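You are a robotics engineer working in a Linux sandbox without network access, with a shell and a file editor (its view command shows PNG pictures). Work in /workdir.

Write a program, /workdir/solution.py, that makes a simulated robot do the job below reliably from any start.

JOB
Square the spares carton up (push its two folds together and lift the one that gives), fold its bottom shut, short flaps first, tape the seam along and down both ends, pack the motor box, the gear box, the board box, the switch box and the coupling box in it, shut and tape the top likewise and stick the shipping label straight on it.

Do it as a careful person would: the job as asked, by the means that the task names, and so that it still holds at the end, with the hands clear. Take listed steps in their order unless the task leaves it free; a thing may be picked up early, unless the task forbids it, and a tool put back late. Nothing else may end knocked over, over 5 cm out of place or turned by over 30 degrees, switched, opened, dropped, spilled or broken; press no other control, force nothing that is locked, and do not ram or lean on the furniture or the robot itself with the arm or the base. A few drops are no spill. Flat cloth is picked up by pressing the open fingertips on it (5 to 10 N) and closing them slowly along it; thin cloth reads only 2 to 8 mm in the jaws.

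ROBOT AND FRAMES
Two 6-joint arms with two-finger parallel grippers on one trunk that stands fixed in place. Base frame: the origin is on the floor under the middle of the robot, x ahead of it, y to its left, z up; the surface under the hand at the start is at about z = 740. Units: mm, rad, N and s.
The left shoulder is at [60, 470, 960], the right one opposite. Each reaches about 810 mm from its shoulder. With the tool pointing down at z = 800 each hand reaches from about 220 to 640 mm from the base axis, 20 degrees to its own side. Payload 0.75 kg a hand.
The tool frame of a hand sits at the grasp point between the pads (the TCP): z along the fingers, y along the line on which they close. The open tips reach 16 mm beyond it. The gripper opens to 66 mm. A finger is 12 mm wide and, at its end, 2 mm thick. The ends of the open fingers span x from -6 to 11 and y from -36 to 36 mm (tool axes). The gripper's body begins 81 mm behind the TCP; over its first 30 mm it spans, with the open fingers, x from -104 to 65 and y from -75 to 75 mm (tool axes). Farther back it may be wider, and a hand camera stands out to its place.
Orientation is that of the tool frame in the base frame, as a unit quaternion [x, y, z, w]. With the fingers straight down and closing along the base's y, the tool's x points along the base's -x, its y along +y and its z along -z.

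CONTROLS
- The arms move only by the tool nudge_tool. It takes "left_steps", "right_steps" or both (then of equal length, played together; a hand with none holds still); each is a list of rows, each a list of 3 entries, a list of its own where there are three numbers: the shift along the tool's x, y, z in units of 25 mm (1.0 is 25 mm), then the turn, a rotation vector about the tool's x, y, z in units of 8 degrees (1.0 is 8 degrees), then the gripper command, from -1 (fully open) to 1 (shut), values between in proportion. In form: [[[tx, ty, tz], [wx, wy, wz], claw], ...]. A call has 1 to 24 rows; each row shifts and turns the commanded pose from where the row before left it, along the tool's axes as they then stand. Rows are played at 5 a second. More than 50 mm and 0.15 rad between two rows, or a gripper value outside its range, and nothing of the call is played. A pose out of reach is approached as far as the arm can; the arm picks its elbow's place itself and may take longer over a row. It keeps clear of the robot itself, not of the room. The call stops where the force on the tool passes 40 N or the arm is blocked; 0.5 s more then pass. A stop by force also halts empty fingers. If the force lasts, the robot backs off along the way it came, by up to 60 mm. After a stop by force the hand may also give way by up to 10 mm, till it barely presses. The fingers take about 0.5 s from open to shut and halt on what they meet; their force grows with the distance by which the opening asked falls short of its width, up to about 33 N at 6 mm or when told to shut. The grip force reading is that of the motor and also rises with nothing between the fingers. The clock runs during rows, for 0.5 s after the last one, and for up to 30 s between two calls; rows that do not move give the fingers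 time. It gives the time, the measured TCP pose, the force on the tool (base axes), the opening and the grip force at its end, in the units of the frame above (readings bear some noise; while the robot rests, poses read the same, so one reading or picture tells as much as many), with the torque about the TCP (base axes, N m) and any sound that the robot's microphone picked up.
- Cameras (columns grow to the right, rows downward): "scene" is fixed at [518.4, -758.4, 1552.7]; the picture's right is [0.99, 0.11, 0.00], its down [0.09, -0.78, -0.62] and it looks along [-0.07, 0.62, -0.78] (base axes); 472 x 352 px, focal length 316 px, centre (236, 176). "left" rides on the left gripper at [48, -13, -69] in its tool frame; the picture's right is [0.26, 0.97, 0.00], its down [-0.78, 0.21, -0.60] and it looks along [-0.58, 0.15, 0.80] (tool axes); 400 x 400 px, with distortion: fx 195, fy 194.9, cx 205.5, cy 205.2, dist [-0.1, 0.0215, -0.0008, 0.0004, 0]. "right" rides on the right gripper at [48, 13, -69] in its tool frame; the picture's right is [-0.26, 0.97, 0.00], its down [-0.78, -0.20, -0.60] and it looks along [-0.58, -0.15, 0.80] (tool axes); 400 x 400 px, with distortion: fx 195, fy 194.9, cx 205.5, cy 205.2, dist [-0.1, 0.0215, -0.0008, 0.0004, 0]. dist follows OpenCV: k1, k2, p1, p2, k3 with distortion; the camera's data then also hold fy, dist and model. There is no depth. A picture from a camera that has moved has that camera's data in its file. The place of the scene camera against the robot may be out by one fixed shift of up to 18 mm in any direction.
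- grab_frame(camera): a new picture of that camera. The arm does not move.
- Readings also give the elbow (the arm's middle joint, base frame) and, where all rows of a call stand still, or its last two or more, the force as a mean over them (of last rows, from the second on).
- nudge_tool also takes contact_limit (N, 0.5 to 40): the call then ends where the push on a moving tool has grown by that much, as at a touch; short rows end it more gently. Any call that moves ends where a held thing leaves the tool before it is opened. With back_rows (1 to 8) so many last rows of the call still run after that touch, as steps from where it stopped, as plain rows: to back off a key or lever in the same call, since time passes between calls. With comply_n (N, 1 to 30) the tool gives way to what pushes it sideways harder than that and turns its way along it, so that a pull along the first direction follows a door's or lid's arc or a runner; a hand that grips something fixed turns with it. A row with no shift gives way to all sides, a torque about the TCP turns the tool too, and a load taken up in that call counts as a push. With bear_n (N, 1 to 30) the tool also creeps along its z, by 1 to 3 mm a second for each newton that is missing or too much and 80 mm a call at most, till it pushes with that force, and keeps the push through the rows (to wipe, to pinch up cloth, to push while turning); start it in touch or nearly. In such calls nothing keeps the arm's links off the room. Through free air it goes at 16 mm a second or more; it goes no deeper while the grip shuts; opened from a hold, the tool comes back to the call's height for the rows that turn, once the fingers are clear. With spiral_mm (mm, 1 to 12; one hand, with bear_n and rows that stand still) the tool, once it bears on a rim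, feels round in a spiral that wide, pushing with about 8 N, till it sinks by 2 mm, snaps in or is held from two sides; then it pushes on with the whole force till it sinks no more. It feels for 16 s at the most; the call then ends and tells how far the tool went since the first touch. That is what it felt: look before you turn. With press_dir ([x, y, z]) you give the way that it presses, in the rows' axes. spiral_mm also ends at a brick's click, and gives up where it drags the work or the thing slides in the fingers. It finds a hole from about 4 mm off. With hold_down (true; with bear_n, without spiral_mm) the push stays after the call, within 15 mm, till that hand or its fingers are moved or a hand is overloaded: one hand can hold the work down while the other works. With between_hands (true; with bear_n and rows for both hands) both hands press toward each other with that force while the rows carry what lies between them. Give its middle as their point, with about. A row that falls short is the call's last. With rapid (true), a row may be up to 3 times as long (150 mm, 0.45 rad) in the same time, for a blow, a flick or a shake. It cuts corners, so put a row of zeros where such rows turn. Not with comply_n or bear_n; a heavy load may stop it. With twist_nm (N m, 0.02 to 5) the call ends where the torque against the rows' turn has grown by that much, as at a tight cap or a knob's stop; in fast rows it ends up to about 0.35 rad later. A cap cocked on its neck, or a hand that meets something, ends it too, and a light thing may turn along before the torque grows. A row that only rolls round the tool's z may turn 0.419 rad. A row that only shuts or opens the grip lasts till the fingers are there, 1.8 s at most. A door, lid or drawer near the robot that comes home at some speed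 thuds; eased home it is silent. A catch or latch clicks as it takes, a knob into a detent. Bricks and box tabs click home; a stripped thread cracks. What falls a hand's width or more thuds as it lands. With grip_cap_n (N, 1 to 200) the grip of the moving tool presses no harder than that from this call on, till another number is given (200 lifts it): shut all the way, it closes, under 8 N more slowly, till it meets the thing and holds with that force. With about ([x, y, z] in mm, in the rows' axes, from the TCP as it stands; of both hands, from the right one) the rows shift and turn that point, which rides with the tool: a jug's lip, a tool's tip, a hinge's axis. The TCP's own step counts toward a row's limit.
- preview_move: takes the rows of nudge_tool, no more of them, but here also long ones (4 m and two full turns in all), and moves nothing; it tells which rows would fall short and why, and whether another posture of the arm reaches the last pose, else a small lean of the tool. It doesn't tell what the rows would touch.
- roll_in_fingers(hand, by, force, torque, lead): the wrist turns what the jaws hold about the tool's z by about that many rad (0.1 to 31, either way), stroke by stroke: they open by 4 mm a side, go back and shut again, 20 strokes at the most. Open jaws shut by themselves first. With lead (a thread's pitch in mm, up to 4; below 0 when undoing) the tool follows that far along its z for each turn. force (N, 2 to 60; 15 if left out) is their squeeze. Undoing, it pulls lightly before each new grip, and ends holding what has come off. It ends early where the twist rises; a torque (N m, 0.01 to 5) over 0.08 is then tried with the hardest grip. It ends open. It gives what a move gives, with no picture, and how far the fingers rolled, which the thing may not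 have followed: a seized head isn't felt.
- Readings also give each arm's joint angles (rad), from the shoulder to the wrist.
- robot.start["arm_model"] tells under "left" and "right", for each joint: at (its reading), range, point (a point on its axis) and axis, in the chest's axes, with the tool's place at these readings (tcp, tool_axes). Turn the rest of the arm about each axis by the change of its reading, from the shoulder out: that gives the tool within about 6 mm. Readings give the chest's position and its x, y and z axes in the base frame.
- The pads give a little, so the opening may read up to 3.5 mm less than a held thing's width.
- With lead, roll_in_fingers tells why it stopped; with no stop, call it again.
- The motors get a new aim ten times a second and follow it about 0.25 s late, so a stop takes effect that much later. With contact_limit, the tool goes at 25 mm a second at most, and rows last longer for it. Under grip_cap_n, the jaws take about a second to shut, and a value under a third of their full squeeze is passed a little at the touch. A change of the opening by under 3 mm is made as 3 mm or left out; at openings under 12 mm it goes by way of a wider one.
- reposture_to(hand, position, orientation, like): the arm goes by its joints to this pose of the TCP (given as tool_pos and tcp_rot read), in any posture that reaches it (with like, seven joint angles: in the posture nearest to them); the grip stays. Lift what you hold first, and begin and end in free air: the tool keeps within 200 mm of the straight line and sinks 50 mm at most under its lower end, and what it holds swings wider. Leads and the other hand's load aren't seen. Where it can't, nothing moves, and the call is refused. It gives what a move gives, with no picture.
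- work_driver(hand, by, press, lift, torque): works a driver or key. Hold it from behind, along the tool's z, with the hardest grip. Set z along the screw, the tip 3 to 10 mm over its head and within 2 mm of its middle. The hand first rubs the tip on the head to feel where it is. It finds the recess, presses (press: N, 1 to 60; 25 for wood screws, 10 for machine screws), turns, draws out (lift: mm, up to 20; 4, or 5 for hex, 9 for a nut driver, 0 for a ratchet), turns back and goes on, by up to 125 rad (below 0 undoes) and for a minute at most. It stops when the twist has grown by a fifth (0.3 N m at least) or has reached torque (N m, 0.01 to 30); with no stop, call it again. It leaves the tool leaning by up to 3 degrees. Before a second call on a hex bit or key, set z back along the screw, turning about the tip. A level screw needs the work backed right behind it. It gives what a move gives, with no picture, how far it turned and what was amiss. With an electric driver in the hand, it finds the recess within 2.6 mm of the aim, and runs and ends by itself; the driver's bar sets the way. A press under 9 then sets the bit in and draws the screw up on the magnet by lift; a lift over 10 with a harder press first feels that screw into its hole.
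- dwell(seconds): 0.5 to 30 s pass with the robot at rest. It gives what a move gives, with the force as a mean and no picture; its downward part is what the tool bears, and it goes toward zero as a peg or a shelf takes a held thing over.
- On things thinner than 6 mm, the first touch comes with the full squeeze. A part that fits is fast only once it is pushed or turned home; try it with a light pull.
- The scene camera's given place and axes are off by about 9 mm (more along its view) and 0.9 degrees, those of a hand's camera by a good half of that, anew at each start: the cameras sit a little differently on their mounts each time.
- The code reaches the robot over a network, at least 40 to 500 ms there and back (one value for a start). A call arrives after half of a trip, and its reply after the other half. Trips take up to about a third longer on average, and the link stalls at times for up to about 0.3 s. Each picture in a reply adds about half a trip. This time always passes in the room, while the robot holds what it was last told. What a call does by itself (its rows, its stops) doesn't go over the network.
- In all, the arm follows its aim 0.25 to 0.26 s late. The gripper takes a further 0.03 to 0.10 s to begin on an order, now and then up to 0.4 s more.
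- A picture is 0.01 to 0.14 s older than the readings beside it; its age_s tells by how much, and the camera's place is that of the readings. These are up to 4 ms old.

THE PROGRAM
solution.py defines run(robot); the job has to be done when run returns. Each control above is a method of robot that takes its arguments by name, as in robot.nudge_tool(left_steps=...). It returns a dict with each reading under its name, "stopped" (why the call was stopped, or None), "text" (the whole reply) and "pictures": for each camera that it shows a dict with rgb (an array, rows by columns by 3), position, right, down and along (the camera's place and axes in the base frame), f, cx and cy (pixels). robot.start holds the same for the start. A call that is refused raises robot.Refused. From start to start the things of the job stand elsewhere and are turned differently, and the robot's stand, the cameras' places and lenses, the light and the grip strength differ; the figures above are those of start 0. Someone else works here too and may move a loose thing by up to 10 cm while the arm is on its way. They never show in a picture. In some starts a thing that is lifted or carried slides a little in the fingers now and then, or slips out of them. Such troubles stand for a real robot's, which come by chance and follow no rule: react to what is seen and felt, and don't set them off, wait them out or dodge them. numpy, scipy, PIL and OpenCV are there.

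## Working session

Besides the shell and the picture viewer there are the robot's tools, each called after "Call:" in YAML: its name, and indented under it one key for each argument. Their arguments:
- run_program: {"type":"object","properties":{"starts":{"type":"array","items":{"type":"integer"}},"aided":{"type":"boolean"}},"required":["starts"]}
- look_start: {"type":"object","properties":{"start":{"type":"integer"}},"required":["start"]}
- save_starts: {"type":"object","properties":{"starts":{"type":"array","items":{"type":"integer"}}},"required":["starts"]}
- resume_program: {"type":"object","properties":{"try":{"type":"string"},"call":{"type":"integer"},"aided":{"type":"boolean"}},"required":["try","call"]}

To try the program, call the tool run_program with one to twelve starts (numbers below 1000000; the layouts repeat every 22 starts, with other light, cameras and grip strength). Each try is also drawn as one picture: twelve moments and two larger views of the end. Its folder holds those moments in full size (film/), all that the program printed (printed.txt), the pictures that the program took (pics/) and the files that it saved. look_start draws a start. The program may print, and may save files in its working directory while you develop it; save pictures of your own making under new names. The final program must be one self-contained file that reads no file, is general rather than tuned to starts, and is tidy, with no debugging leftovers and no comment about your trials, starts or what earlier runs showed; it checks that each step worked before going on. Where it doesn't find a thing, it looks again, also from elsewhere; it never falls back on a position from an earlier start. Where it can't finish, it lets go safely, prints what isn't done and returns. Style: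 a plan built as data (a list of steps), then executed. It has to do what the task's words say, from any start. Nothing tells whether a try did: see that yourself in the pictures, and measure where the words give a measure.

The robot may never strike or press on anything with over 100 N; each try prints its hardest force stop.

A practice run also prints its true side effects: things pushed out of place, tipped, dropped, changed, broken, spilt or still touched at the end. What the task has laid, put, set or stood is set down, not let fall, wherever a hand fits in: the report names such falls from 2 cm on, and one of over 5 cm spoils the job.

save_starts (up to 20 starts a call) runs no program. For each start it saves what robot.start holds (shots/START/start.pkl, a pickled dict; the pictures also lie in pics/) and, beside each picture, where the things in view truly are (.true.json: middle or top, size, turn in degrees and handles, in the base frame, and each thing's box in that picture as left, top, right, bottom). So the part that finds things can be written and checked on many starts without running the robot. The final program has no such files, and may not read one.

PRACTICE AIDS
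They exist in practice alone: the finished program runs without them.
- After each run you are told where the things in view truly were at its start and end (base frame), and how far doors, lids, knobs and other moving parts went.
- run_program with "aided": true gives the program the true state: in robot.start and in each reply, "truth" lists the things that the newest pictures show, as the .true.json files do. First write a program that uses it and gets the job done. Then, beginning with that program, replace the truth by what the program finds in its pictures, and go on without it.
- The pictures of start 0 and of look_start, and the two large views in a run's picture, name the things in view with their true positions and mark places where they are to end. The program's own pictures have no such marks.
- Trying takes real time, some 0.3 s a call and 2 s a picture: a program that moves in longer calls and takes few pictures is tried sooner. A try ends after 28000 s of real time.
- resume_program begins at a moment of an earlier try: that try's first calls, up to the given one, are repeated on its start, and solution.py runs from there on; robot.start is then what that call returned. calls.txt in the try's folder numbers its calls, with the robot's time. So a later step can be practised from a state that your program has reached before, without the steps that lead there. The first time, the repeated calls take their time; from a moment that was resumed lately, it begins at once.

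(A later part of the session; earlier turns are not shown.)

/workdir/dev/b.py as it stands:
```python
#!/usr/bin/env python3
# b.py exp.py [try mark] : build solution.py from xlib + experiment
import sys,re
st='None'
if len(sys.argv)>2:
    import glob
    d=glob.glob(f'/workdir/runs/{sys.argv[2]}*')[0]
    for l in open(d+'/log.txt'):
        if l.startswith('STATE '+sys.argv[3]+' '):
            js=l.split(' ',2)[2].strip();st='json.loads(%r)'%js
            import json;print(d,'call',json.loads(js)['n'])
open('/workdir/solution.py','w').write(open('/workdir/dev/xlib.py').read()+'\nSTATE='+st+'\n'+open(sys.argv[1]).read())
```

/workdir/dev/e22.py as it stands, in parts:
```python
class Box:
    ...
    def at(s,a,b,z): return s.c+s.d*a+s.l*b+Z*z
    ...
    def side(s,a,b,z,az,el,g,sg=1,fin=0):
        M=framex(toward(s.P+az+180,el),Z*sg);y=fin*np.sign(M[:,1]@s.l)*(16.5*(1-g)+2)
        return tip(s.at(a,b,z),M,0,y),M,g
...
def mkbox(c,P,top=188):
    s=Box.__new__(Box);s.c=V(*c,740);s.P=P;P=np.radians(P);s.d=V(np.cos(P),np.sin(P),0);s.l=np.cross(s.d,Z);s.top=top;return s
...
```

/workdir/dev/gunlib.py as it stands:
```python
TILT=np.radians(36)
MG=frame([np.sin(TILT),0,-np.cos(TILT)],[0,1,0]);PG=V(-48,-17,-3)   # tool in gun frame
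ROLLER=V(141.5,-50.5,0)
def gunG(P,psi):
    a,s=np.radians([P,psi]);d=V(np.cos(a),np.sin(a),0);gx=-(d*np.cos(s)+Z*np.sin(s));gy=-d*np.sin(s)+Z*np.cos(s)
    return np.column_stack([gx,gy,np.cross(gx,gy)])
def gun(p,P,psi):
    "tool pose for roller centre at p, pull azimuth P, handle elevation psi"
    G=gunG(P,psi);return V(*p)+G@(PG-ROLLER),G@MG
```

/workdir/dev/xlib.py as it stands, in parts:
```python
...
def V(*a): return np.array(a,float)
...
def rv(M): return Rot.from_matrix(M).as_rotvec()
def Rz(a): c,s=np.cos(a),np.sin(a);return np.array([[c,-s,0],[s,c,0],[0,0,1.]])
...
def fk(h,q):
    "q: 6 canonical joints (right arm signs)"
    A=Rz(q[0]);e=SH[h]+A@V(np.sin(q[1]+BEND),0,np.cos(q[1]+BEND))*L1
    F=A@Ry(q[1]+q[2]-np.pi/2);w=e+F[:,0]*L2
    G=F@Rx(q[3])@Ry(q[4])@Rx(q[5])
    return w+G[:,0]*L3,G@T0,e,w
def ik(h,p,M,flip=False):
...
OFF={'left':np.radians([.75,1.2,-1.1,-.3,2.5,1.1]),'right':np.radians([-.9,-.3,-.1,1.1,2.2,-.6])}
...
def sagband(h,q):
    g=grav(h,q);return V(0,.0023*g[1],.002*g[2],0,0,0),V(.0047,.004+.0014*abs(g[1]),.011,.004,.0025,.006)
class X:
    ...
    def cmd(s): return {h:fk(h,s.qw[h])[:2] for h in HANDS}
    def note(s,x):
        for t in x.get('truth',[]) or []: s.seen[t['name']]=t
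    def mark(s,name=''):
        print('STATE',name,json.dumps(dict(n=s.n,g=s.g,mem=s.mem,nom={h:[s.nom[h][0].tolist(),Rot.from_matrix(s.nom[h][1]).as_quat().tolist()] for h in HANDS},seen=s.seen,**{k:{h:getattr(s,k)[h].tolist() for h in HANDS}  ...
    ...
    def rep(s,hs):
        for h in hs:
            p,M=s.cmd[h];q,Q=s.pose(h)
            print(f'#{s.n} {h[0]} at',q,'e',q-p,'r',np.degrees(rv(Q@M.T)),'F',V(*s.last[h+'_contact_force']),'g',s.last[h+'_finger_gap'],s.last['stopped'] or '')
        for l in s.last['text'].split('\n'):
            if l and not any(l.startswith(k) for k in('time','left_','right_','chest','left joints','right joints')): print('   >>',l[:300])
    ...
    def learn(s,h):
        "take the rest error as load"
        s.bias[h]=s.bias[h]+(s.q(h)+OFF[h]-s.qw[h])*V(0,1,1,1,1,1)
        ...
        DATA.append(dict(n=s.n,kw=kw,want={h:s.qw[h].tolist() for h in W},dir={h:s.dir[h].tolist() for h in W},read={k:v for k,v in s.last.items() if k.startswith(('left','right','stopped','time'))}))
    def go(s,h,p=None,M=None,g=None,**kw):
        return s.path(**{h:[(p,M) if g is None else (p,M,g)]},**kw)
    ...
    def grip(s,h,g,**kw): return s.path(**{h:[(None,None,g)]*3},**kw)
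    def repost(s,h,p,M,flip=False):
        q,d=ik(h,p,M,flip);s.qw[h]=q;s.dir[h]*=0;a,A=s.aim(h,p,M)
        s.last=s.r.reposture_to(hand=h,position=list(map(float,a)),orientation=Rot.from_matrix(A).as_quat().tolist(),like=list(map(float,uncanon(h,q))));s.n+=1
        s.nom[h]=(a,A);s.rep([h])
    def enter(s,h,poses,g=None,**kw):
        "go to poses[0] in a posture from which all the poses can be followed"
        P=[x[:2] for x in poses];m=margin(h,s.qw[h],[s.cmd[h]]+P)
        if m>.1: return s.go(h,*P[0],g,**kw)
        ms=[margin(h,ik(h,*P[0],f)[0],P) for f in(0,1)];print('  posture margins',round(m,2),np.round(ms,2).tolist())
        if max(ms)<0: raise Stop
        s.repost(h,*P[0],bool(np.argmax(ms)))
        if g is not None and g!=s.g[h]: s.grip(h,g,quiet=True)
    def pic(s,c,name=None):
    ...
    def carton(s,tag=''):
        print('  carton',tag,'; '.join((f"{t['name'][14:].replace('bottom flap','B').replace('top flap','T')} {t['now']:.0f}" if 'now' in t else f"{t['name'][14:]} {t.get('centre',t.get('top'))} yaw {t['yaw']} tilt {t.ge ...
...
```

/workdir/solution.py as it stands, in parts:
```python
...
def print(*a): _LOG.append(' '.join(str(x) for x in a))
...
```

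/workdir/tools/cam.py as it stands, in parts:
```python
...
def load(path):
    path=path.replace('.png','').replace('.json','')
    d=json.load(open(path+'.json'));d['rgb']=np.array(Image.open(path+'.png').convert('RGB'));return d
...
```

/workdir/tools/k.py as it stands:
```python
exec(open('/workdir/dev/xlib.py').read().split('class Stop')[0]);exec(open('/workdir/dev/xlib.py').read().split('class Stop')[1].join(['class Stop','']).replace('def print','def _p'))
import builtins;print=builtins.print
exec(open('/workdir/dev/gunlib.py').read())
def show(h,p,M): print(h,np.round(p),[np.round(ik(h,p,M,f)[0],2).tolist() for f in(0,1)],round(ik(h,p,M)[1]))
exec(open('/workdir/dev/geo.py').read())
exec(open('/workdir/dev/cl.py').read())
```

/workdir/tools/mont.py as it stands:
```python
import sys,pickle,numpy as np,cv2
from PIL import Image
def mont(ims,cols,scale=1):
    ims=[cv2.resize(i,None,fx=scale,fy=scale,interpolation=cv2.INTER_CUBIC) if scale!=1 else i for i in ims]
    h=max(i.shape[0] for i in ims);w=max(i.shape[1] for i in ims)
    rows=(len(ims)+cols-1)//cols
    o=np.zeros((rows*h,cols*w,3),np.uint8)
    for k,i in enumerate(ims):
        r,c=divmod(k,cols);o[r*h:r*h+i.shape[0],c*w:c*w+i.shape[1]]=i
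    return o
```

View /workdir/v/a.png

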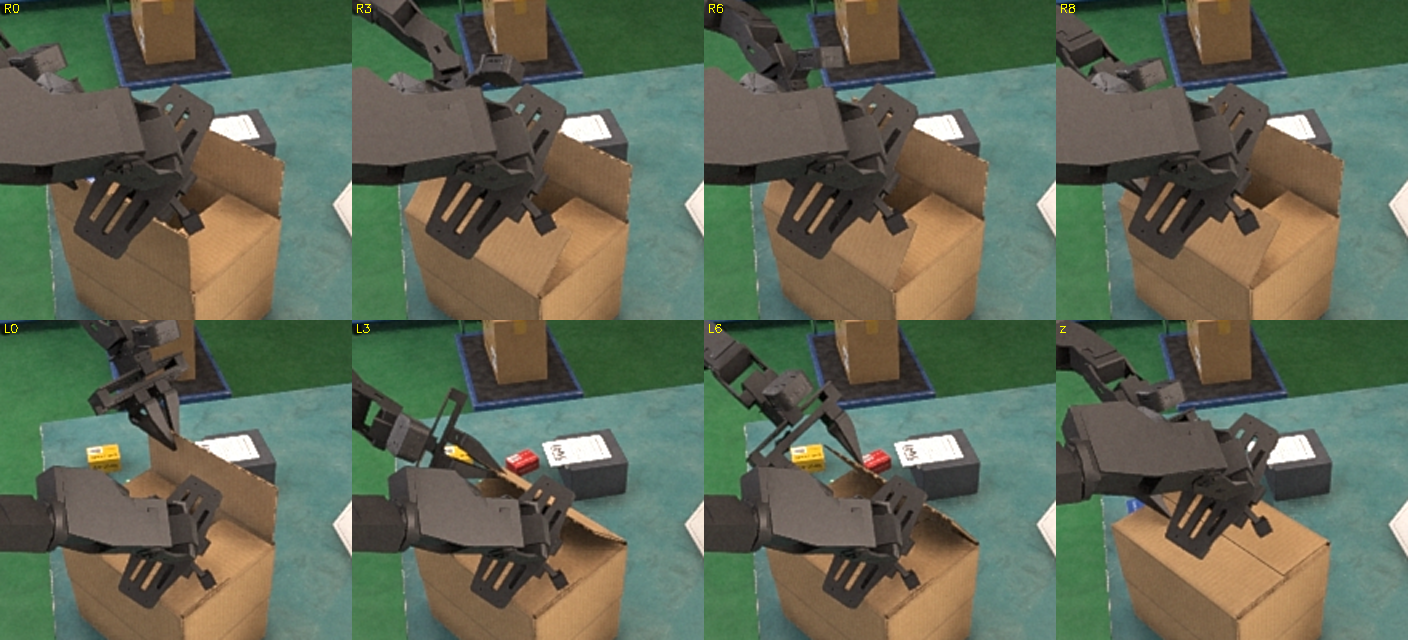

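```bash
cd /workdir; ls runs/028_start1 runs/031_start1 runs/033_start1 v; cat runs/048_start1/z.json | python3 -c "
import json,sys
d=json.load(sys.stdin)
for t in d['truth']: print(t)
"; sed -n '/^def main/,$p' runs/033_start1/solution.py; dev/p 033 200
```

```text
runs/028_start1:
calls.txt
data.json
film
film.png
g0.json
g0.png
g1.json
g1.png
g2.json
g2.png
log.txt
pics
printed.txt
s1.json
s1.png
s2.json
s2.png
solution.py

runs/031_start1:
a.json
a.png
b.json
b.png
c.json
c.png
calls.txt
d.json
d.png
data.json
e.json
e.png
f.json
f.png
film
film.png
g.json
g.png
h.json
h.png
la.json
la.png
lb.json
lb.png
lc.json
lc.png
ld.json
ld.png
le.json
le.png
lf.json
lf.png
lg.json
lg.png
lh.json
lh.png
log.txt
pics
printed.txt
solution.py

runs/033_start1:
c.json
c.png
calls.txt
d.json
d.png
data.json
e.json
e.png
f.json
f.png
film
film.png
h.json
h.png
lc.json
lc.png
ld.json
ld.png
le.json
le.png
lf.json
lf.png
lh.json
lh.png
log.txt
pics
printed.txt
solution.py

v:
a.png
b.png
c.png
pnp.pkl
{'name': 'spares carton', 'centre': [402.0, -204.0, 876.0], 'size': [240.0, 101.0, 4.0], 'yaw': -57.0, 'tilt': 90, 'foot_top_z': [826.0, 927.0]}
{'name': 'motor box', 'centre': [375.0, 85.0, 763.0], 'size': [92.0, 48.0, 46.0], 'yaw': -87.0, 'tilt': 0, 'foot_top_z': [740.0, 786.0]}
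{'name': 'spares carton inside', 'top': [475.0, -157.0, 921.0], 'size': [228.0, 158.0], 'yaw': -57.0}
{'name': 'gear box', 'centre': [424.0, 287.0, 756.0], 'size': [62.0, 50.0, 32.0], 'yaw': 179.0, 'tilt': 0, 'foot_top_z': [740.0, 772.0]}
{'name': 'board box', 'centre': [488.0, 168.0, 751.0], 'size': [75.0, 50.0, 22.0], 'yaw': 165.0, 'tilt': 0, 'foot_top_z': [740.0, 762.0]}
{'name': 'coupling box', 'centre': [511.0, 82.0, 755.0], 'size': [56.0, 38.0, 30.0], 'yaw': 20.0, 'tilt': 0, 'foot_top_z': [740.0, 770.0]}
{'name': 'shipping label', 'centre': [645.0, 175.0, 815.0], 'size': [76.0, 114.0, 0.0], 'yaw': -90.0, 'tilt': 0, 'foot_top_z': [814.0, 816.0]}
{'name': 'spares carton left bottom flap', 'centre': [432.0, -88.0, 923.0], 'handles': [[474.0, -102.0, 923.0]], 'moves': 'turns', 'axis': [0.83, 0.56, 0.0], 'pivot': [408.0, -53.0, 923.0], 'now': 89.7, 'shut_open': [90.0, 0.0]}
{'name': 'spares carton back bottom flap', 'centre': [510.0, -130.0, 927.0], 'handles': [[501.0, -181.0, 927.0]], 'moves': 'turns', 'axis': [0.54, -0.84, 0.0], 'pivot': [546.0, -106.0, 927.0], 'now': 89.7, 'shut_open': [90.0, 0.0]}
{'name': 'spares carton left wall', 'centre': [408.0, -53.0, 876.0], 'moves': 'turns', 'axis': [0.0, 0.0, 1.0], 'pivot': [479.0, -6.0, 876.0], 'now': 91.3, 'shut_open': [90.0, 0.0]}
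{'name': 'spares carton front bottom flap', 'centre': [438.0, -180.0, 927.0], 'handles': [[447.0, -129.0, 927.0]], 'moves': 'turns', 'axis': [-0.54, 0.84, 0.0], 'pivot': [402.0, -204.0, 927.0], 'now': 89.9, 'shut_open': [90.0, 0.0]}
{'name': 'spares carton right bottom flap', 'centre': [516.0, -222.0, 923.0], 'handles': [[474.0, -208.0, 923.0]], 'moves': 'turns', 'axis': [-0.83, -0.56, 0.0], 'pivot': [540.0, -258.0, 923.0], 'now': 89.7, 'shut_open': [90.0, 0.0]}
{'name': 'spares carton back wall', 'centre': [546.0, -106.0, 876.0], 'moves': 'turns', 'axis': [0.0, 0.0, 1.0], 'pivot': [609.0, -208.0, 876.0], 'now': 88.7, 'shut_open': [90.0, 0.0]}
{'name': 'spares carton right wall', 'centre': [540.0, -257.0, 876.0], 'moves': 'turns', 'axis': [0.0, 0.0, 1.0], 'pivot': [469.0, -304.0, 876.0], 'now': 91.3, 'shut_open': [90.0, 0.0]}
{'name': 'spares carton left top flap', 'centre': [408.0, -53.0, 786.0], 'handles': [[408.0, -53.0, 752.0]], 'moves': 'turns', 'axis': [-0.83, -0.56, 0.0], 'pivot': [408.0, -53.0, 830.0], 'now': -0.0, 'shut_open': [90.0, 0.0]}
{'name': 'spares carton back top flap', 'centre': [542.0, -109.0, 783.0], 'handles': [[540.0, -110.0, 748.0]], 'moves': 'turns', 'axis': [-0.54, 0.84, 0.0], 'pivot': [546.0, -106.0, 826.0], 'now': 5.2, 'shut_open': [90.0, 0.0]}
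def main(x):
    h='right'
    def show(n):
        x.pic('scene',n)
        print('  ',{k:{a:b for a,b in t.items() if a not in('name','box','size')} for k,t in x.fresh.items() if 'tape' in k or not any(w in k for w in('spares','box','label','leaflet'))})
    x.go('left',*view('left',V(470,-90,760),300,[-.2,1,.6]))
    x.go(h,*gun([525,-90,800],180,75),v=25);show('c');x.pic('left','lc')
    x.go(h,*gun([525,-90,738],180,75),v=5);show('d');x.pic('left','ld')
    x.go(h,*gun([460,-90,738],180,75),v=8);show('e');x.pic('left','le')
    x.go(h,*gun([400,-90,738],180,75),v=8);show('f');x.pic('left','lf')
    x.mark('pulled')
    x.go(h,*gun([390,-90,820],180,75),v=8);show('h');x.pic('left','lh')
/workdir/runs/033_start1
#13 l at [444.6  92.1 869.8] e [-0.6  0.6 -5.3] r [ 0.8  0.4 -0.2] F [-1.6 -0.4  3.4] g 66.0 
#14 r at [503.9 -84.7 996.4] e [-4.4  2.3  4.7] r [ 0.5 -0.3  0.1] F [-11.   -6.2  -5.4] g 21.8 
   {'red tape gun': {'centre': [535.0, -87.0, 961.0], 'yaw': 7.0, 'tilt': 91, 'foot_top_z': [796.0, 1125.0], 'handles': [[495.0, -90.0, 1047.0]]}}
#17 r at [508.4 -81.9 947.8] e [ 0.1  5.1 18.1] r [ 1.7 -1.1 -0.4] F [-1.1 -1.1  7.2] g 21.8 
   {'red tape gun': {'centre': [539.0, -84.0, 912.0], 'yaw': 9.0, 'tilt': 92, 'foot_top_z': [747.0, 1078.0], 'handles': [[498.0, -88.0, 998.0]]}}
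#20 r at [446.9 -86.5 947.9] e [ 3.6  0.5 18.2] r [ 1.7 -1.9 -0.7] F [ 8.9  5.2 -1. ] g 21.8 
   {'red tape gun': {'centre': [477.0, -89.0, 913.0], 'yaw': 9.0, 'tilt': 92, 'foot_top_z': [747.0, 1079.0], 'handles': [[435.0, -93.0, 998.0]]}}
#23 r at [385.5 -86.5 947. ] e [ 2.2  0.5 17.3] r [ 1.3 -1.8 -0.4] F [ 7.4  4.5 -1.7] g 21.8 
   {'red tape gun': {'centre': [416.0, -90.0, 913.0], 'yaw': 8.0, 'tilt': 92, 'foot_top_z': [747.0, 1078.0], 'handles': [[374.0, -93.0, 998.0]]}}
#26 r at [ 373.5  -88.3 1016. ] e [ 0.2 -1.3  4.3] r [ 0.5 -0.3 -0.3] F [  1.6   0.5 -11.1] g 21.8 
   {'red tape gun': {'centre': [403.0, -92.0, 980.0], 'yaw': 5.0, 'tilt': 91, 'foot_top_z': [815.0, 1145.0], 'handles': [[364.0, -95.0, 1066.0]]}}
```

```bash
cd /workdir; python3 tools/m.py a 3 1.2 runs/033_start1/lc.png runs/033_start1/ld.png runs/033_start1/lf.png runs/031_start1/la.png runs/031_start1/lb.png runs/028_start1/g0.png; cat tools/m.py
```

```text
#!/usr/bin/env python3
# usage: m.py out cols scale files...   (append :r to rotate 180, :x0,y0,x1,y1 to crop)
import sys;sys.path.insert(0,'/workdir/tools')
from mont import *
import os
ims=[]
for f in sys.argv[4:]:
    p=f.split(':');im=np.array(Image.open(p[0]).convert('RGB'))
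    for o in p[1:]:
        if o=='r':im=im[::-1,::-1].copy()
        else:
            a,b,c,d=map(int,o.split(','));im=im[b:d,a:c].copy()
    s=float(sys.argv[3])
    if s!=1: im=cv2.resize(im,None,fx=s,fy=s,interpolation=cv2.INTER_CUBIC if s>1 else cv2.INTER_AREA)
    cv2.putText(im,os.path.basename(p[0])[:-4],(3,12),0,0.4,(255,255,0),1)
    ims.append(im)
Image.fromarray(mont(ims,int(sys.argv[2]))).save('/workdir/v/'+sys.argv[1]+'.png')
```

View /workdir/v/a.png

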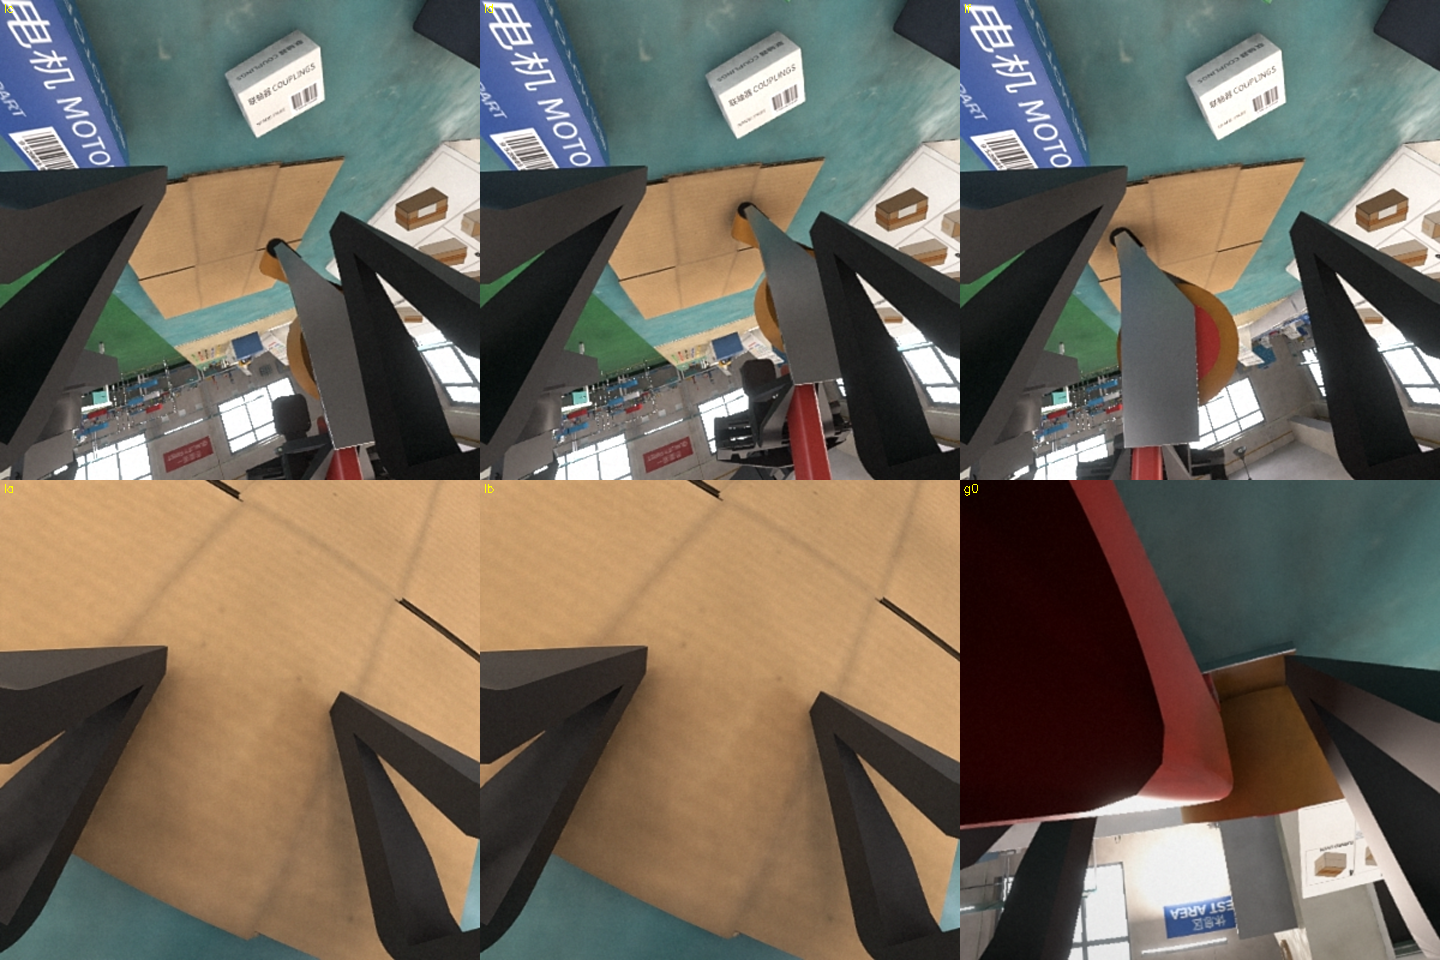

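```bash
cd /workdir; cat > /tmp/g1.py <<'E'
exec(open('tools/k.py').read())
import builtins;print=builtins.print
for c,P in(((475,-154),123),((470,-150),140),((480,-130),160)):
    B=mkbox(c,P);print(c,P)
    for u,z,psi in((-136,140,100),(-136,140,85),(-136,140,72),(-124,201,80),(-124,201,60),(0,201,60),(0,201,45),(124,201,45),(124,201,30),(136,140,20),(136,140,35),(136,140,50)):
        p,M=gun(B.at(u,0,z),P,psi);q,d=ik('right',p,M);q2,_=ik('right',p,M,True)
        print(u,z,psi,p,round(d),np.round(q,2).tolist(),np.round(q2[3:],2).tolist())
E
python3 /tmp/g1.py; cat tools/truth.py; python3 - <<'E'
import json,glob
for s in range(22):
    T={}
    for f in glob.glob(f'/workdir/shots/{s}/pics/*.true.json'):
        j=json.load(open(f))
        for t in (j if isinstance(j,list) else j.get('things',j)): T[t['name']]=t
    print(s,[(k,t.get('centre'),t.get('yaw')) for k,t in T.items() if 'gun' in k or k=='spares carton'])
E
```

```text
(475, -154) 123
-136 140 100 [ 587.5 -321.7 1060.8] 460 [0.11, 0.18, 1.62, 0.84, 0.66, 2.26] [-2.3, -0.66, -0.88]
-136 140 85 [ 560.8 -280.6 1071.7] 440 [0.3, 0.08, 1.71, 0.41, 0.45, 2.53] [-2.73, -0.45, -0.61]
-136 140 72 [ 537.  -244.  1070.6] 426 [0.48, 0.04, 1.78, -0.3, 0.36, 3.12] [2.84, -0.36, -0.03]
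-124 201 80 [ 545.1 -256.4 1133.4] 467 [0.4, 0.03, 1.58, 0.08, 0.59, 2.83] [-3.07, -0.59, -0.31]
-124 201 60 [ 509.2 -201.2 1121.9] 449 [0.68, 0.02, 1.67, -0.74, 0.6, -2.87] [2.4, -0.6, 0.27]
0 201 60 [ 441.7  -97.2 1121.9] 476 [1.0, 0.13, 1.53, -0.92, 0.85, -2.58] [2.22, -0.85, 0.56]
0 201 45 [ 417.4  -59.9 1098.7] 484 [1.15, 0.26, 1.49, -1.18, 1.02, -2.51] [1.97, -1.02, 0.63]
124 201 45 [ 349.9   44.1 1098.7] 554 [1.35, 0.55, 1.03, -1.13, 1.28, -2.59] [2.02, -1.28, 0.55]
124 201 30 [ 329.7   75.2 1064.8] 572 [1.43, 0.75, 0.87, -1.28, 1.4, -2.7] [1.87, -1.4, 0.44]
136 140 20 [312.7 101.4 976.3] 582 [1.47, 0.99, 0.77, -1.39, 1.46, -2.68] [1.76, -1.46, 0.46]
136 140 35 [ 329.4   75.8 1016.1] 558 [1.42, 0.76, 0.99, -1.26, 1.33, -2.52] [1.88, -1.33, 0.62]
136 140 50 [ 351.1   42.3 1046.7] 531 [1.34, 0.54, 1.2, -1.13, 1.17, -2.39] [2.01, -1.17, 0.76]
(470, -150) 140
-136 140 100 [ 626.6 -277.5 1060.8] 528 [0.12, 0.44, 1.22, 0.87, 0.96, 2.14] [-2.27, -0.96, -1.0]
-136 140 85 [ 589.  -246.  1071.7] 488 [0.25, 0.26, 1.47, 0.74, 0.69, 2.07] [-2.4, -0.69, -1.07]
-136 140 72 [ 555.7 -218.  1070.6] 453 [0.39, 0.14, 1.65, 0.52, 0.44, 2.13] [-2.62, -0.44, -1.01]
-124 201 80 [ 567.  -227.5 1133.4] 501 [0.33, 0.17, 1.39, 0.51, 0.74, 2.28] [-2.63, -0.74, -0.86]
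-124 201 60 [ 516.6 -185.2 1121.9] 451 [0.57, 0.03, 1.66, -0.1, 0.42, 2.64] [3.04, -0.42, -0.5]
0 201 60 [ 421.6 -105.4 1121.9] 438 [0.92, -0.02, 1.72, -0.68, 0.55, -2.94] [2.46, -0.55, 0.2]
0 201 45 [ 387.4  -76.8 1098.7] 423 [1.11, 0.03, 1.79, -1.21, 0.69, -2.58] [1.94, -0.69, 0.56]
124 201 45 [ 292.4    2.9 1098.7] 464 [1.41, 0.19, 1.59, -1.19, 0.98, -2.49] [1.95, -0.98, 0.65]
124 201 30 [ 264.1   26.7 1064.8] 468 [1.52, 0.34, 1.57, -1.39, 1.14, -2.46] [1.75, -1.14, 0.68]
136 140 20 [240.1  46.8 976.3] 467 [1.59, 0.57, 1.58, -1.54, 1.25, -2.31] [1.61, -1.25, 0.83]
136 140 35 [ 263.6   27.1 1016.1] 453 [1.51, 0.38, 1.65, -1.41, 1.08, -2.28] [1.73, -1.08, 0.86]
136 140 50 [ 294.1    1.5 1046.7] 440 [1.39, 0.21, 1.71, -1.25, 0.88, -2.29] [1.89, -0.88, 0.85]
(480, -130) 160
-136 140 100 [ 670.7 -196.2 1060.8] 625 [0.2, 1.02, 0.2, 0.85, 1.46, 2.32] [-2.3, -1.46, -0.82]
-136 140 85 [ 624.7 -179.5 1071.7] 568 [0.28, 0.61, 0.91, 0.8, 1.07, 1.96] [-2.35, -1.07, -1.18]
-136 140 72 [ 583.7 -164.6 1070.6] 515 [0.37, 0.38, 1.3, 0.8, 0.76, 1.73] [-2.34, -0.76, -1.41]
-124 201 80 [ 597.6 -169.6 1133.4] 568 [0.32, 0.49, 0.91, 0.7, 1.08, 2.03] [-2.44, -1.08, -1.11]
-124 201 60 [ 535.8 -147.1 1121.9] 489 [0.48, 0.18, 1.46, 0.63, 0.59, 1.77] [-2.51, -0.59, -1.37]
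0 201 60 [ 419.3 -104.7 1121.9] 431 [0.75, -0.05, 1.76, 0.26, 0.42, 2.23] [-2.89, -0.42, -0.92]
0 201 45 [ 377.4  -89.5 1098.7] 386 [0.95, -0.11, 1.96, -0.87, 0.24, -3.09] [2.27, -0.24, 0.05]
124 201 45 [ 260.8  -47.  1098.7] 379 [1.35, -0.14, 1.99, -1.22, 0.58, -2.6] [1.92, -0.58, 0.54]
124 201 30 [ 226.   -34.4 1064.8] 358 [1.52, -0.02, 2.07, -1.6, 0.81, -2.32] [1.54, -0.81, 0.82]
136 140 20 [196.7 -23.7 976.3] 338 [1.64, 0.24, 2.16, -1.86, 1.05, -2.01] [1.29, -1.05, 1.13]
136 140 35 [ 225.4  -34.1 1016.1] 341 [1.51, 0.04, 2.14, -1.71, 0.77, -2.09] [1.43, -0.77, 1.05]
136 140 50 [ 262.9  -47.8 1046.7] 353 [1.32, -0.08, 2.09, -1.39, 0.48, -2.31] [1.75, -0.48, 0.83]
import json,os,numpy as np
def layout(L):
    T={}
    for i in range(L%22,200,22):
        if not os.path.exists(f'/workdir/shots/{i}'):continue
        for c in ['scene','right','left']:
            for t in json.load(open(f'/workdir/shots/{i}/pics/000_{c}.true.json'))['things']: T[t['name']]=t
    if 'spares carton' not in T:
        t=T['spares carton inside'];a=np.radians(t['yaw']);c=np.array(t['top'][:2])+44*np.array([-np.sin(a),np.cos(a)])
        T['spares carton']=dict(centre=[round(c[0]),round(c[1]),742],yaw=t['yaw'],size=[240,101,4])
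    return T
0 [('spares carton', [420.0, -255.0, 742.0], -71.0)]
1 []
2 [('spares carton', [418.0, -255.0, 742.0], -84.0)]
3 []
4 []
5 [('spares carton', [447.0, -242.0, 742.0], -106.0)]
6 [('spares carton', [366.0, -274.0, 742.0], -68.0)]
7 [('spares carton', [500.0, -209.0, 742.0], -68.0)]
8 [('spares carton', [490.0, -175.0, 742.0], -90.0)]
9 []
10 []
11 [('spares carton', [445.0, -220.0, 742.0], -108.0)]
12 [('spares carton', [479.0, -377.0, 742.0], -70.0)]
13 [('red tape gun', [424.0, -696.0, 769.0], 10.0)]
14 [('spares carton', [414.0, -289.0, 742.0], -78.0)]
15 [('spares carton', [361.0, -123.0, 742.0], -69.0)]
16 []
17 [('spares carton', [452.0, -308.0, 742.0], -72.0)]
18 [('spares carton', [447.0, -268.0, 742.0], -82.0)]
19 [('spares carton', [345.0, -236.0, 742.0], -78.0)]
20 [('spares carton', [383.0, -243.0, 742.0], -78.0)]
21 [('spares carton', [520.0, -334.0, 742.0], -109.0)]
```

```bash
cd /workdir; cat >> dev/gunlib.py <<'E'
def gtruth(x,B):
    t=x.fresh.get('red tape gun')
    if not t: print('  no gun in view');return
    c,hd=V(*t['centre']),V(*t['handles'][0]);v=hd-c
    psi=np.degrees(np.arctan2(v[2],v@B.d))+10.4;G=gunG(B.P,psi);r=c+G@ROLLER-V(0,0,0);r=r-B.l*(v@B.l)*1.5-B.c
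    print('  gun roller u %.0f b %.0f z %.0f psi %.1f yaw %s tilt %s'%(r@B.d,r@B.l,r[2],psi,t['yaw'],t['tilt']))
    for k,t in x.fresh.items():
        if not any(w in k for w in('spares','box','label','leaflet','gun')): print('  ',t)
E
cat dev/cl.py dev/gunlib.py > dev/e23.py; cat >> dev/e23.py <<'E'
def main(x):
    x.pic('scene');B=Box(x);d,l=B.d,B.l;h='right'
    x.go('left',*B.side(70,0,186,-25,35,-1,-1),v=5)
    G=Rz(np.radians(10));c=V(524,-546,769)
    p,M=c+G@PG,G@MG
    x.go(h,x.cmd[h][0]+V(-30,-200,20),None,-1);x.bias[h]*=0
    x.enter(h,[(p+Z*100,M),(p,M)]);x.go(h,p+Z*40);x.go(h,p,v=10);x.grip(h,1)
    x.go(h,p+Z*120,v=10);x.go(h,V(480,-480,1100),v=25);x.pic('scene','s1');x.carton()
    T=lambda u,z,psi:gun(B.at(u,0,z),B.P,psi)
    x.repost(h,*T(-165,250,62),True);x.learn(h);x.go(h,*T(-165,250,62));x.pic('scene','s2');gtruth(x,B);x.carton();x.mark('up')
    x.go(h,*T(-160,145,68),v=15);x.pic('scene','s3');gtruth(x,B);x.carton();x.mark('far')
E
python3 dev/b.py dev/e23.py 048 l; cat > /tmp/g2.py <<'E'
exec(open('tools/k.py').read())
import builtins;print=builtins.print
B=mkbox((475,-154),123)
for u,z,psi in((-165,250,62),(-160,145,68),(-160,145,72),(-130,145,72),(-130,145,75)):
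    p,M=gun(B.at(u,0,z),123,psi);print(np.round(ik('right',p,M,True)[0],2).tolist())
print(B.side(70,0,186,-25,35,-1,-1))
E
python3 /tmp/g2.py; sed -n '/^def longflap/,/^def main/p' dev/e22.py
```

```text
/workdir/runs/048_start1 call 199
[0.54, 0.01, 1.51, 2.72, -0.67, -0.09]
[0.47, 0.04, 1.78, 2.74, -0.36, 0.01]
[0.42, 0.05, 1.76, 3.0, -0.36, -0.21]
[0.5, 0.04, 1.77, 2.82, -0.38, 0.0]
[0.46, 0.04, 1.76, 3.0, -0.38, -0.15]
(array([435.1, -82.3, 935.2]), array([[-0.1,  1. ,  0.1],
       [ 0.6,  0.1, -0.8],
       [-0.8,  0. , -0.6]]), -1)
def longflap(x,B,n):
    h='left'
    st=[B.pinch(n,a,72,45,1,1,dz=dz) for a,dz in((0,4),(0,-8),(15,-10),(30,-10),(50,-8))]
    U=[B.upper(n,a,t,66,45,1,gp,dz=dz) for a,t,gp,dz in((53,48,14,-4),(58,35,40,-4),(64,18,66,-4),(75,5,66,-6),(90,0,66,-10))]
    p,M,g=st[0];x.enter(h,[(p-M[:,2]*60,M)]+st+U,g=-1);x.go(h,p,M,v=15);x.grip(h,1)
    for i,s in enumerate(st[1:]+U):
        x.go(h,*s,v=6,w=.06);x.pic('scene',f'{n}{i}');x.carton(i)
def main(x):
```

```bash
cd /workdir; sed -i "s/B.side(70,0,186,-25,35,-1,-1)/B.side(70,0,178,-20,38,-1,-1)/" dev/e23.py; python3 dev/b.py dev/e23.py 048 l
```

```text
/workdir/runs/048_start1 call 199
```

Call:
resume_program:
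  try: "048_start1"
  call: 199
  aided: true

```text
start 1: the program ran to its end; ended at 263 s after 11 calls; force stops 0; side effects: sc carton back bottom is still touched; sc carton front bottom is still touched; sc gun is still touched; picture: runs/049_start1/film.png
truly, at the start (base frame, mm): motor box middle [375.0, 85.0, 763.0], turned -87.0 degrees; spares carton inside top [445.0, -125.0, 828.0], turned -90.0 degrees; gear box middle [424.0, 287.0, 756.0], turned 179.0 degrees; board box middle [484.0, 161.0, 751.0], turned 162.0 degrees; switch box middle [553.0, 245.0, 753.0], turned -156.0 degrees; coupling box middle [508.0, 78.0, 755.0], turned 30.0 degrees; shipping label middle [645.0, 175.0, 815.0], turned -90.0 degrees; spares carton left bottom flap middle [400.0, -90.0, 749.0], turned to 0.0 degrees (shut 90.0, open 0.0); spares carton front bottom flap middle [396.0, -125.0, 742.0], turned to 0.0 degrees (shut 90.0, open 0.0); spares carton left wall middle [490.0, -90.0, 749.0], turned to 2.0 degrees (shut 90.0, open 0.0); spares carton back bottom flap middle [396.0, -295.0, 752.0], turned to 0.0 degrees (shut 90.0, open 0.0); spares carton right bottom flap middle [400.0, -330.0, 745.0], turned to -0.0 degrees (shut 90.0, open 0.0); spares carton back wall middle [490.0, -295.0, 752.0], turned to 178.0 degrees (shut 90.0, open 0.0); spares carton left top flap middle [580.0, -90.0, 749.0], turned to 0.0 degrees (shut 90.0, open 0.0); spares carton front top flap middle [584.0, -125.0, 742.0], turned to 0.0 degrees (shut 90.0, open 0.0); spares carton right wall middle [490.0, -330.0, 745.0], turned to 2.0 degrees (shut 90.0, open 0.0)
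truly, at the end (base frame, mm): spares carton middle [402.0, -204.0, 876.0], turned -57.0 degrees; spares carton inside top [475.0, -157.0, 921.0], turned -57.0 degrees; gear box middle [424.0, 287.0, 756.0], turned 179.0 degrees; switch box middle [553.0, 245.0, 753.0], turned -156.0 degrees; coupling box middle [511.0, 82.0, 755.0], turned 20.0 degrees; shipping label middle [645.0, 175.0, 815.0], turned -90.0 degrees; spares carton left bottom flap middle [432.0, -88.0, 923.0], turned to 90.0 degrees (shut 90.0, open 0.0); red tape gun middle [517.0, -455.0, 1092.0], turned 11.0 degrees; spares carton left wall middle [408.0, -53.0, 876.0], turned to 91.3 degrees (shut 90.0, open 0.0); spares carton back bottom flap middle [509.0, -130.0, 927.0], turned to 90.3 degrees (shut 90.0, open 0.0); spares carton front bottom flap middle [438.0, -181.0, 927.0], turned to 90.0 degrees (shut 90.0, open 0.0); spares carton back wall middle [546.0, -106.0, 876.0], turned to 88.7 degrees (shut 90.0, open 0.0); spares carton right bottom flap middle [516.0, -222.0, 923.0], turned to 90.0 degrees (shut 90.0, open 0.0); spares carton left top flap middle [408.0, -53.0, 786.0], turned to -0.0 degrees (shut 90.0, open 0.0); spares carton back top flap middle [542.0, -109.0, 783.0], turned to 5.0 degrees (shut 90.0, open 0.0); spares carton front top flap middle [404.0, -203.0, 783.0], turned to 2.8 degrees (shut 90.0, open 0.0)
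truly, parts that move: spares carton left bottom flap turns from 90 (shut) to 0 (open) degrees: 0 at the start, 0 to 90 on the way, 90 at the end; spares carton front bottom flap turns from 90 (shut) to 0 (open) degrees: 0 at the start, 0 to 90.3 on the way, 90 at the end; spares carton left wall turns from 90 (shut) to 0 (open) degrees: 2 at the start, 2 to 91.5 on the way, 91.3 at the end; spares carton back bottom flap turns from 90 (shut) to 0 (open) degrees: 0 at the start, -0.2 to 90.3 on the way, 90.3 at the end; spares carton right bottom flap turns from 90 (shut) to 0 (open) degrees: -0 at the start, -0 to 150.9 on the way, 90 at the end; spares carton back wall turns from 90 (shut) to 0 (open) degrees: 178 at the start, 88.5 to 178 on the way, 88.7 at the end; spares carton left top flap turns from 90 (shut) to 0 (open) degrees: 0 at the start, 0 to 0 on the way, -0 at the end; spares carton front top flap turns from 90 (shut) to 0 (open) degrees: 0 at the start, -3.9 to 2.8 on the way, 2.8 at the end
```

```bash
cd /workdir; dev/p 049 220
```

```text
/workdir/runs/049_start1
  box [ 474.  -155.5  740. ] 122.8
#201 l at [437.5 -85.6 939. ] e [ 4.2 -1.3 11.1] r [-0.8 -0.6  0.5] F [-3.3  4.5  9.8] g 65.6 
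#202 r at [ 460.1 -425.3 1037.7] e [ 1.2 -1.3  5.1] r [ 1.2 -0.9 -0.2] F [ 2.8  0.5 -4. ] g 66.0 
#203 r at [ 484.5 -567.3  868.5] e [4.8 3.7 2.5] r [ 1.1 -1.4  0.2] F [-6.6  3.   0.8] g 66.0 
#204 r at [ 481.2 -567.8  806.1] e [1.5 3.3 0.1] r [ 1.1 -0.5 -0.4] F [-0.5 -0.6  2.3] g 66.0 
#205 r at [ 483.5 -566.1  767.8] e [3.8 5.  1.8] r [ 1.3 -0.6 -0.5] F [-4.5  0.8  5.7] g 66.0 
#206 r at [ 484.4 -568.8  767.4] e [4.7 2.3 1.4] r [ 1.1 -0.8 -0.5] F [-3.  -0.2  4. ] g 22.1 
#207 r at [ 479.5 -566.7  881.1] e [-0.2  4.4 -4.9] r [ 1.3 -0.1  0.1] F [  1.4   0.  -11.9] g 21.8 
#208 r at [ 478.4 -481.  1095.1] e [-1.6 -1.  -4.9] r [0.9 0.4 0.1] F [ 2.7 -0.9 -9.5] g 21.8 
  carton   [402.0, -204.0, 876.0] yaw -57.0 tilt 90; back B 90; back wall 89; front B 90; left B 90; left wall 91; right B 90
REFUSED it found no way there; nothing moved
```

```bash
cd /workdir; python3 - <<'E'
s=open('dev/xlib.py').read()
s=s.replace('''    def go(s,h,p=None''','''    def jpath(s,h,Q,step=.08,**kw):
        rows=[];nom=s.nom[h];poses=[]
        for q1 in Q:
            q0=s.qw[h];q1=V(*q1);n=int(np.ceil(max(np.abs(q1-q0).max(),np.abs(q1-q0)[3:].sum()*.7,np.linalg.norm(fk(h,q1)[0]-fk(h,q0)[0])/380)/step))
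            for i in range(1,n+1):
                q=q0+(q1-q0)*i/n;s.dir[h]=np.clip(s.dir[h]+(q-s.qw[h])/.004,-1,1);s.qw[h]=q;sag,band=sagband(h,q)
                qc=q-OFF[h]-sag-s.bias[h]+s.ff*band*s.dir[h]
                if abs(qc[4])<.03: continue
                a,A=fk(h,qc)[:2];b,B=nom;d=B.T@(a-b);t=rv(B.T@A);d*=min(1,49.5/(np.linalg.norm(d)+1e-9));t*=min(1,.149/(np.linalg.norm(t)+1e-9))
                nom=(b+B@d,B@Rot.from_rotvec(t).as_matrix());rows.append([(d/25).tolist(),(t/np.radians(8)).tolist(),s.g[h]]);poses.append(nom)
        for i in range(0,len(rows),24):
            s.last=s.r.nudge_tool(**{h+'_steps':rows[i:i+24]},**kw);s.n+=1;s.note(s.last);s.nom[h]=poses[min(i+23,len(rows)-1)]
            s.rep([h]);print('   q',np.round(s.q(h)+OFF[h],2).tolist())
            if s.last['stopped'] or 'out of reach' in s.last['text']: raise Stop
    def go(s,h,p=None''')
open('dev/xlib.py','w').write(s)
E
cat dev/cl.py dev/gunlib.py > dev/e24.py; cat >> dev/e24.py <<'E'
def main(x):
    x.pic('scene');B=Box(x);d,l=B.d,B.l;h='right'
    T=lambda u,z,psi:gun(B.at(u,0,z),B.P,psi)
    q=x.qw[h].copy();print(np.round(q,2).tolist());q1=ik(h,*T(-165,250,62),True)[0]
    x.jpath(h,[[-.1,-.1,1.5,1.3,.4,0],[-.1,-.1,1.5,1.3,-.45,0],[-.1,-.1,1.5,2.5,-.6,0],q1])
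    x.learn(h);x.go(h,*T(-165,250,62));x.pic('scene','s2');gtruth(x,B);x.carton();x.mark('up')
    x.go(h,*T(-160,145,68),v=15);x.pic('scene','s3');gtruth(x,B);x.carton();x.mark('far')
E
python3 dev/b.py dev/e24.py 049 end; tail -3 runs/049_start1/calls.txt
```

```text
/workdir/runs/049_start1 call 209
207 259.7 s nudge_tool
208 262.4 s nudge_tool
209 262.5 s grab_frame
```

Call:
resume_program:
  try: "049_start1"
  call: 209
  aided: true

```text
start 1: the program ran to its end; ended at 267 s after 2 calls; force stops 0; side effects: sc carton back bottom is still touched; sc carton front bottom is still touched; sc gun is still touched; picture: runs/050_start1/film.png
truly, at the start (base frame, mm): motor box middle [375.0, 85.0, 763.0], turned -87.0 degrees; spares carton inside top [445.0, -125.0, 828.0], turned -90.0 degrees; gear box middle [424.0, 287.0, 756.0], turned 179.0 degrees; board box middle [484.0, 161.0, 751.0], turned 162.0 degrees; switch box middle [553.0, 245.0, 753.0], turned -156.0 degrees; coupling box middle [508.0, 78.0, 755.0], turned 30.0 degrees; shipping label middle [645.0, 175.0, 815.0], turned -90.0 degrees; spares carton left bottom flap middle [400.0, -90.0, 749.0], turned to 0.0 degrees (shut 90.0, open 0.0); spares carton front bottom flap middle [396.0, -125.0, 742.0], turned to 0.0 degrees (shut 90.0, open 0.0); spares carton left wall middle [490.0, -90.0, 749.0], turned to 2.0 degrees (shut 90.0, open 0.0); spares carton back bottom flap middle [396.0, -295.0, 752.0], turned to 0.0 degrees (shut 90.0, open 0.0); spares carton right bottom flap middle [400.0, -330.0, 745.0], turned to -0.0 degrees (shut 90.0, open 0.0); spares carton back wall middle [490.0, -295.0, 752.0], turned to 178.0 degrees (shut 90.0, open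 0.0); spares carton left top flap middle [580.0, -90.0, 749.0], turned to 0.0 degrees (shut 90.0, open 0.0); spares carton front top flap middle [584.0, -125.0, 742.0], turned to 0.0 degrees (shut 90.0, open 0.0); spares carton right wall middle [490.0, -330.0, 745.0], turned to 2.0 degrees (shut 90.0, open 0.0)
truly, at the end (base frame, mm): spares carton middle [402.0, -204.0, 876.0], turned -57.0 degrees; motor box middle [375.0, 85.0, 763.0], turned -87.0 degrees; spares carton inside top [475.0, -157.0, 921.0], turned -57.0 degrees; gear box middle [424.0, 287.0, 756.0], turned 179.0 degrees; switch box middle [553.0, 245.0, 753.0], turned -156.0 degrees; shipping label middle [645.0, 175.0, 815.0], turned -90.0 degrees; spares carton left bottom flap middle [432.0, -88.0, 923.0], turned to 90.0 degrees (shut 90.0, open 0.0); red tape gun middle [626.0, -430.0, 1334.0], turned -41.0 degrees; spares carton left wall middle [408.0, -53.0, 876.0], turned to 91.3 degrees (shut 90.0, open 0.0); spares carton back bottom flap middle [509.0, -130.0, 927.0], turned to 90.3 degrees (shut 90.0, open 0.0); spares carton front bottom flap middle [438.0, -181.0, 927.0], turned to 90.0 degrees (shut 90.0, open 0.0); spares carton right bottom flap middle [516.0, -222.0, 923.0], turned to 90.0 degrees (shut 90.0, open 0.0); spares carton front top flap middle [404.0, -203.0, 783.0], turned to 2.8 degrees (shut 90.0, open 0.0); spares carton right wall middle [540.0, -258.0, 876.0], turned to 91.3 degrees (shut 90.0, open 0.0); spares carton right top flap middle [540.0, -258.0, 786.0], turned to -0.0 degrees (shut 90.0, open 0.0); label feeder middle [671.0, 175.0, 777.0], turned -90.0 degrees
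truly, parts that move: spares carton left bottom flap turns from 90 (shut) to 0 (open) degrees: 0 at the start, 0 to 90 on the way, 90 at the end; spares carton front bottom flap turns from 90 (shut) to 0 (open) degrees: 0 at the start, 0 to 90.3 on the way, 90 at the end; spares carton left wall turns from 90 (shut) to 0 (open) degrees: 2 at the start, 2 to 91.3 on the way, 91.3 at the end; spares carton back bottom flap turns from 90 (shut) to 0 (open) degrees: 0 at the start, 0 to 90.3 on the way, 90.3 at the end; spares carton right bottom flap turns from 90 (shut) to 0 (open) degrees: -0 at the start, -0 to 90 on the way, 90 at the end; spares carton back wall turns from 90 (shut) to 0 (open) degrees: 178 at the start, 88.7 to 178 on the way, 88.7 at the end; spares carton left top flap turns from 90 (shut) to 0 (open) degrees: 0 at the start, 0 to 0 on the way, 0 at the end; spares carton front top flap turns from 90 (shut) to 0 (open) degrees: 0 at the start, 0 to 2.8 on the way, 2.8 at the end
```

```bash
cd /workdir; dev/p 050 220; python3 tools/m.py a 2 1.6 runs/050*/s2.png runs/050*/s3.png
```

```text
/workdir/runs/050_start1
  box [ 474.  -155.5  740. ] 122.8
[0.54, 0.0, 1.51, 2.72, -0.67, -0.08]
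#211 r at [ 592.3 -406.4 1325.3] e [  58.6 -163.7  152.3] r [-38.1 -41.9   6.5] F [13.9  0.3  0.5] g 21.8 
   >> right hand out of reach, approached as far as the arm can: row 15 (row 15: the arm can't take that pose from this posture; short by 3.0 mm and 0.035 rad)
   q [0.1, -0.06, 1.48, 0.62, 0.1, 1.14]
stoppedTraceback (most recent call last):
  File "/workdir/tools/m.py", line 8, in <module>
    p=f.split(':');im=np.array(Image.open(p[0]).convert('RGB'))
                               ~~~~~~~~~~^^^^^^
    fp = builtins.open(filename, "rb")
FileNotFoundError: [Errno 2] No such file or directory: 'runs/050*/s2.png'
```

```bash
cd /workdir; sed -i "s/    q=x.qw\[h\].copy();print/    x.qw[h]=ik(h,V(480,-480,1100),Rz(np.radians(10))@MG)[0];q=x.qw[h].copy();print/" dev/e24.py; python3 dev/b.py dev/e24.py 049 end
```

```text
/workdir/runs/049_start1 call 209
```

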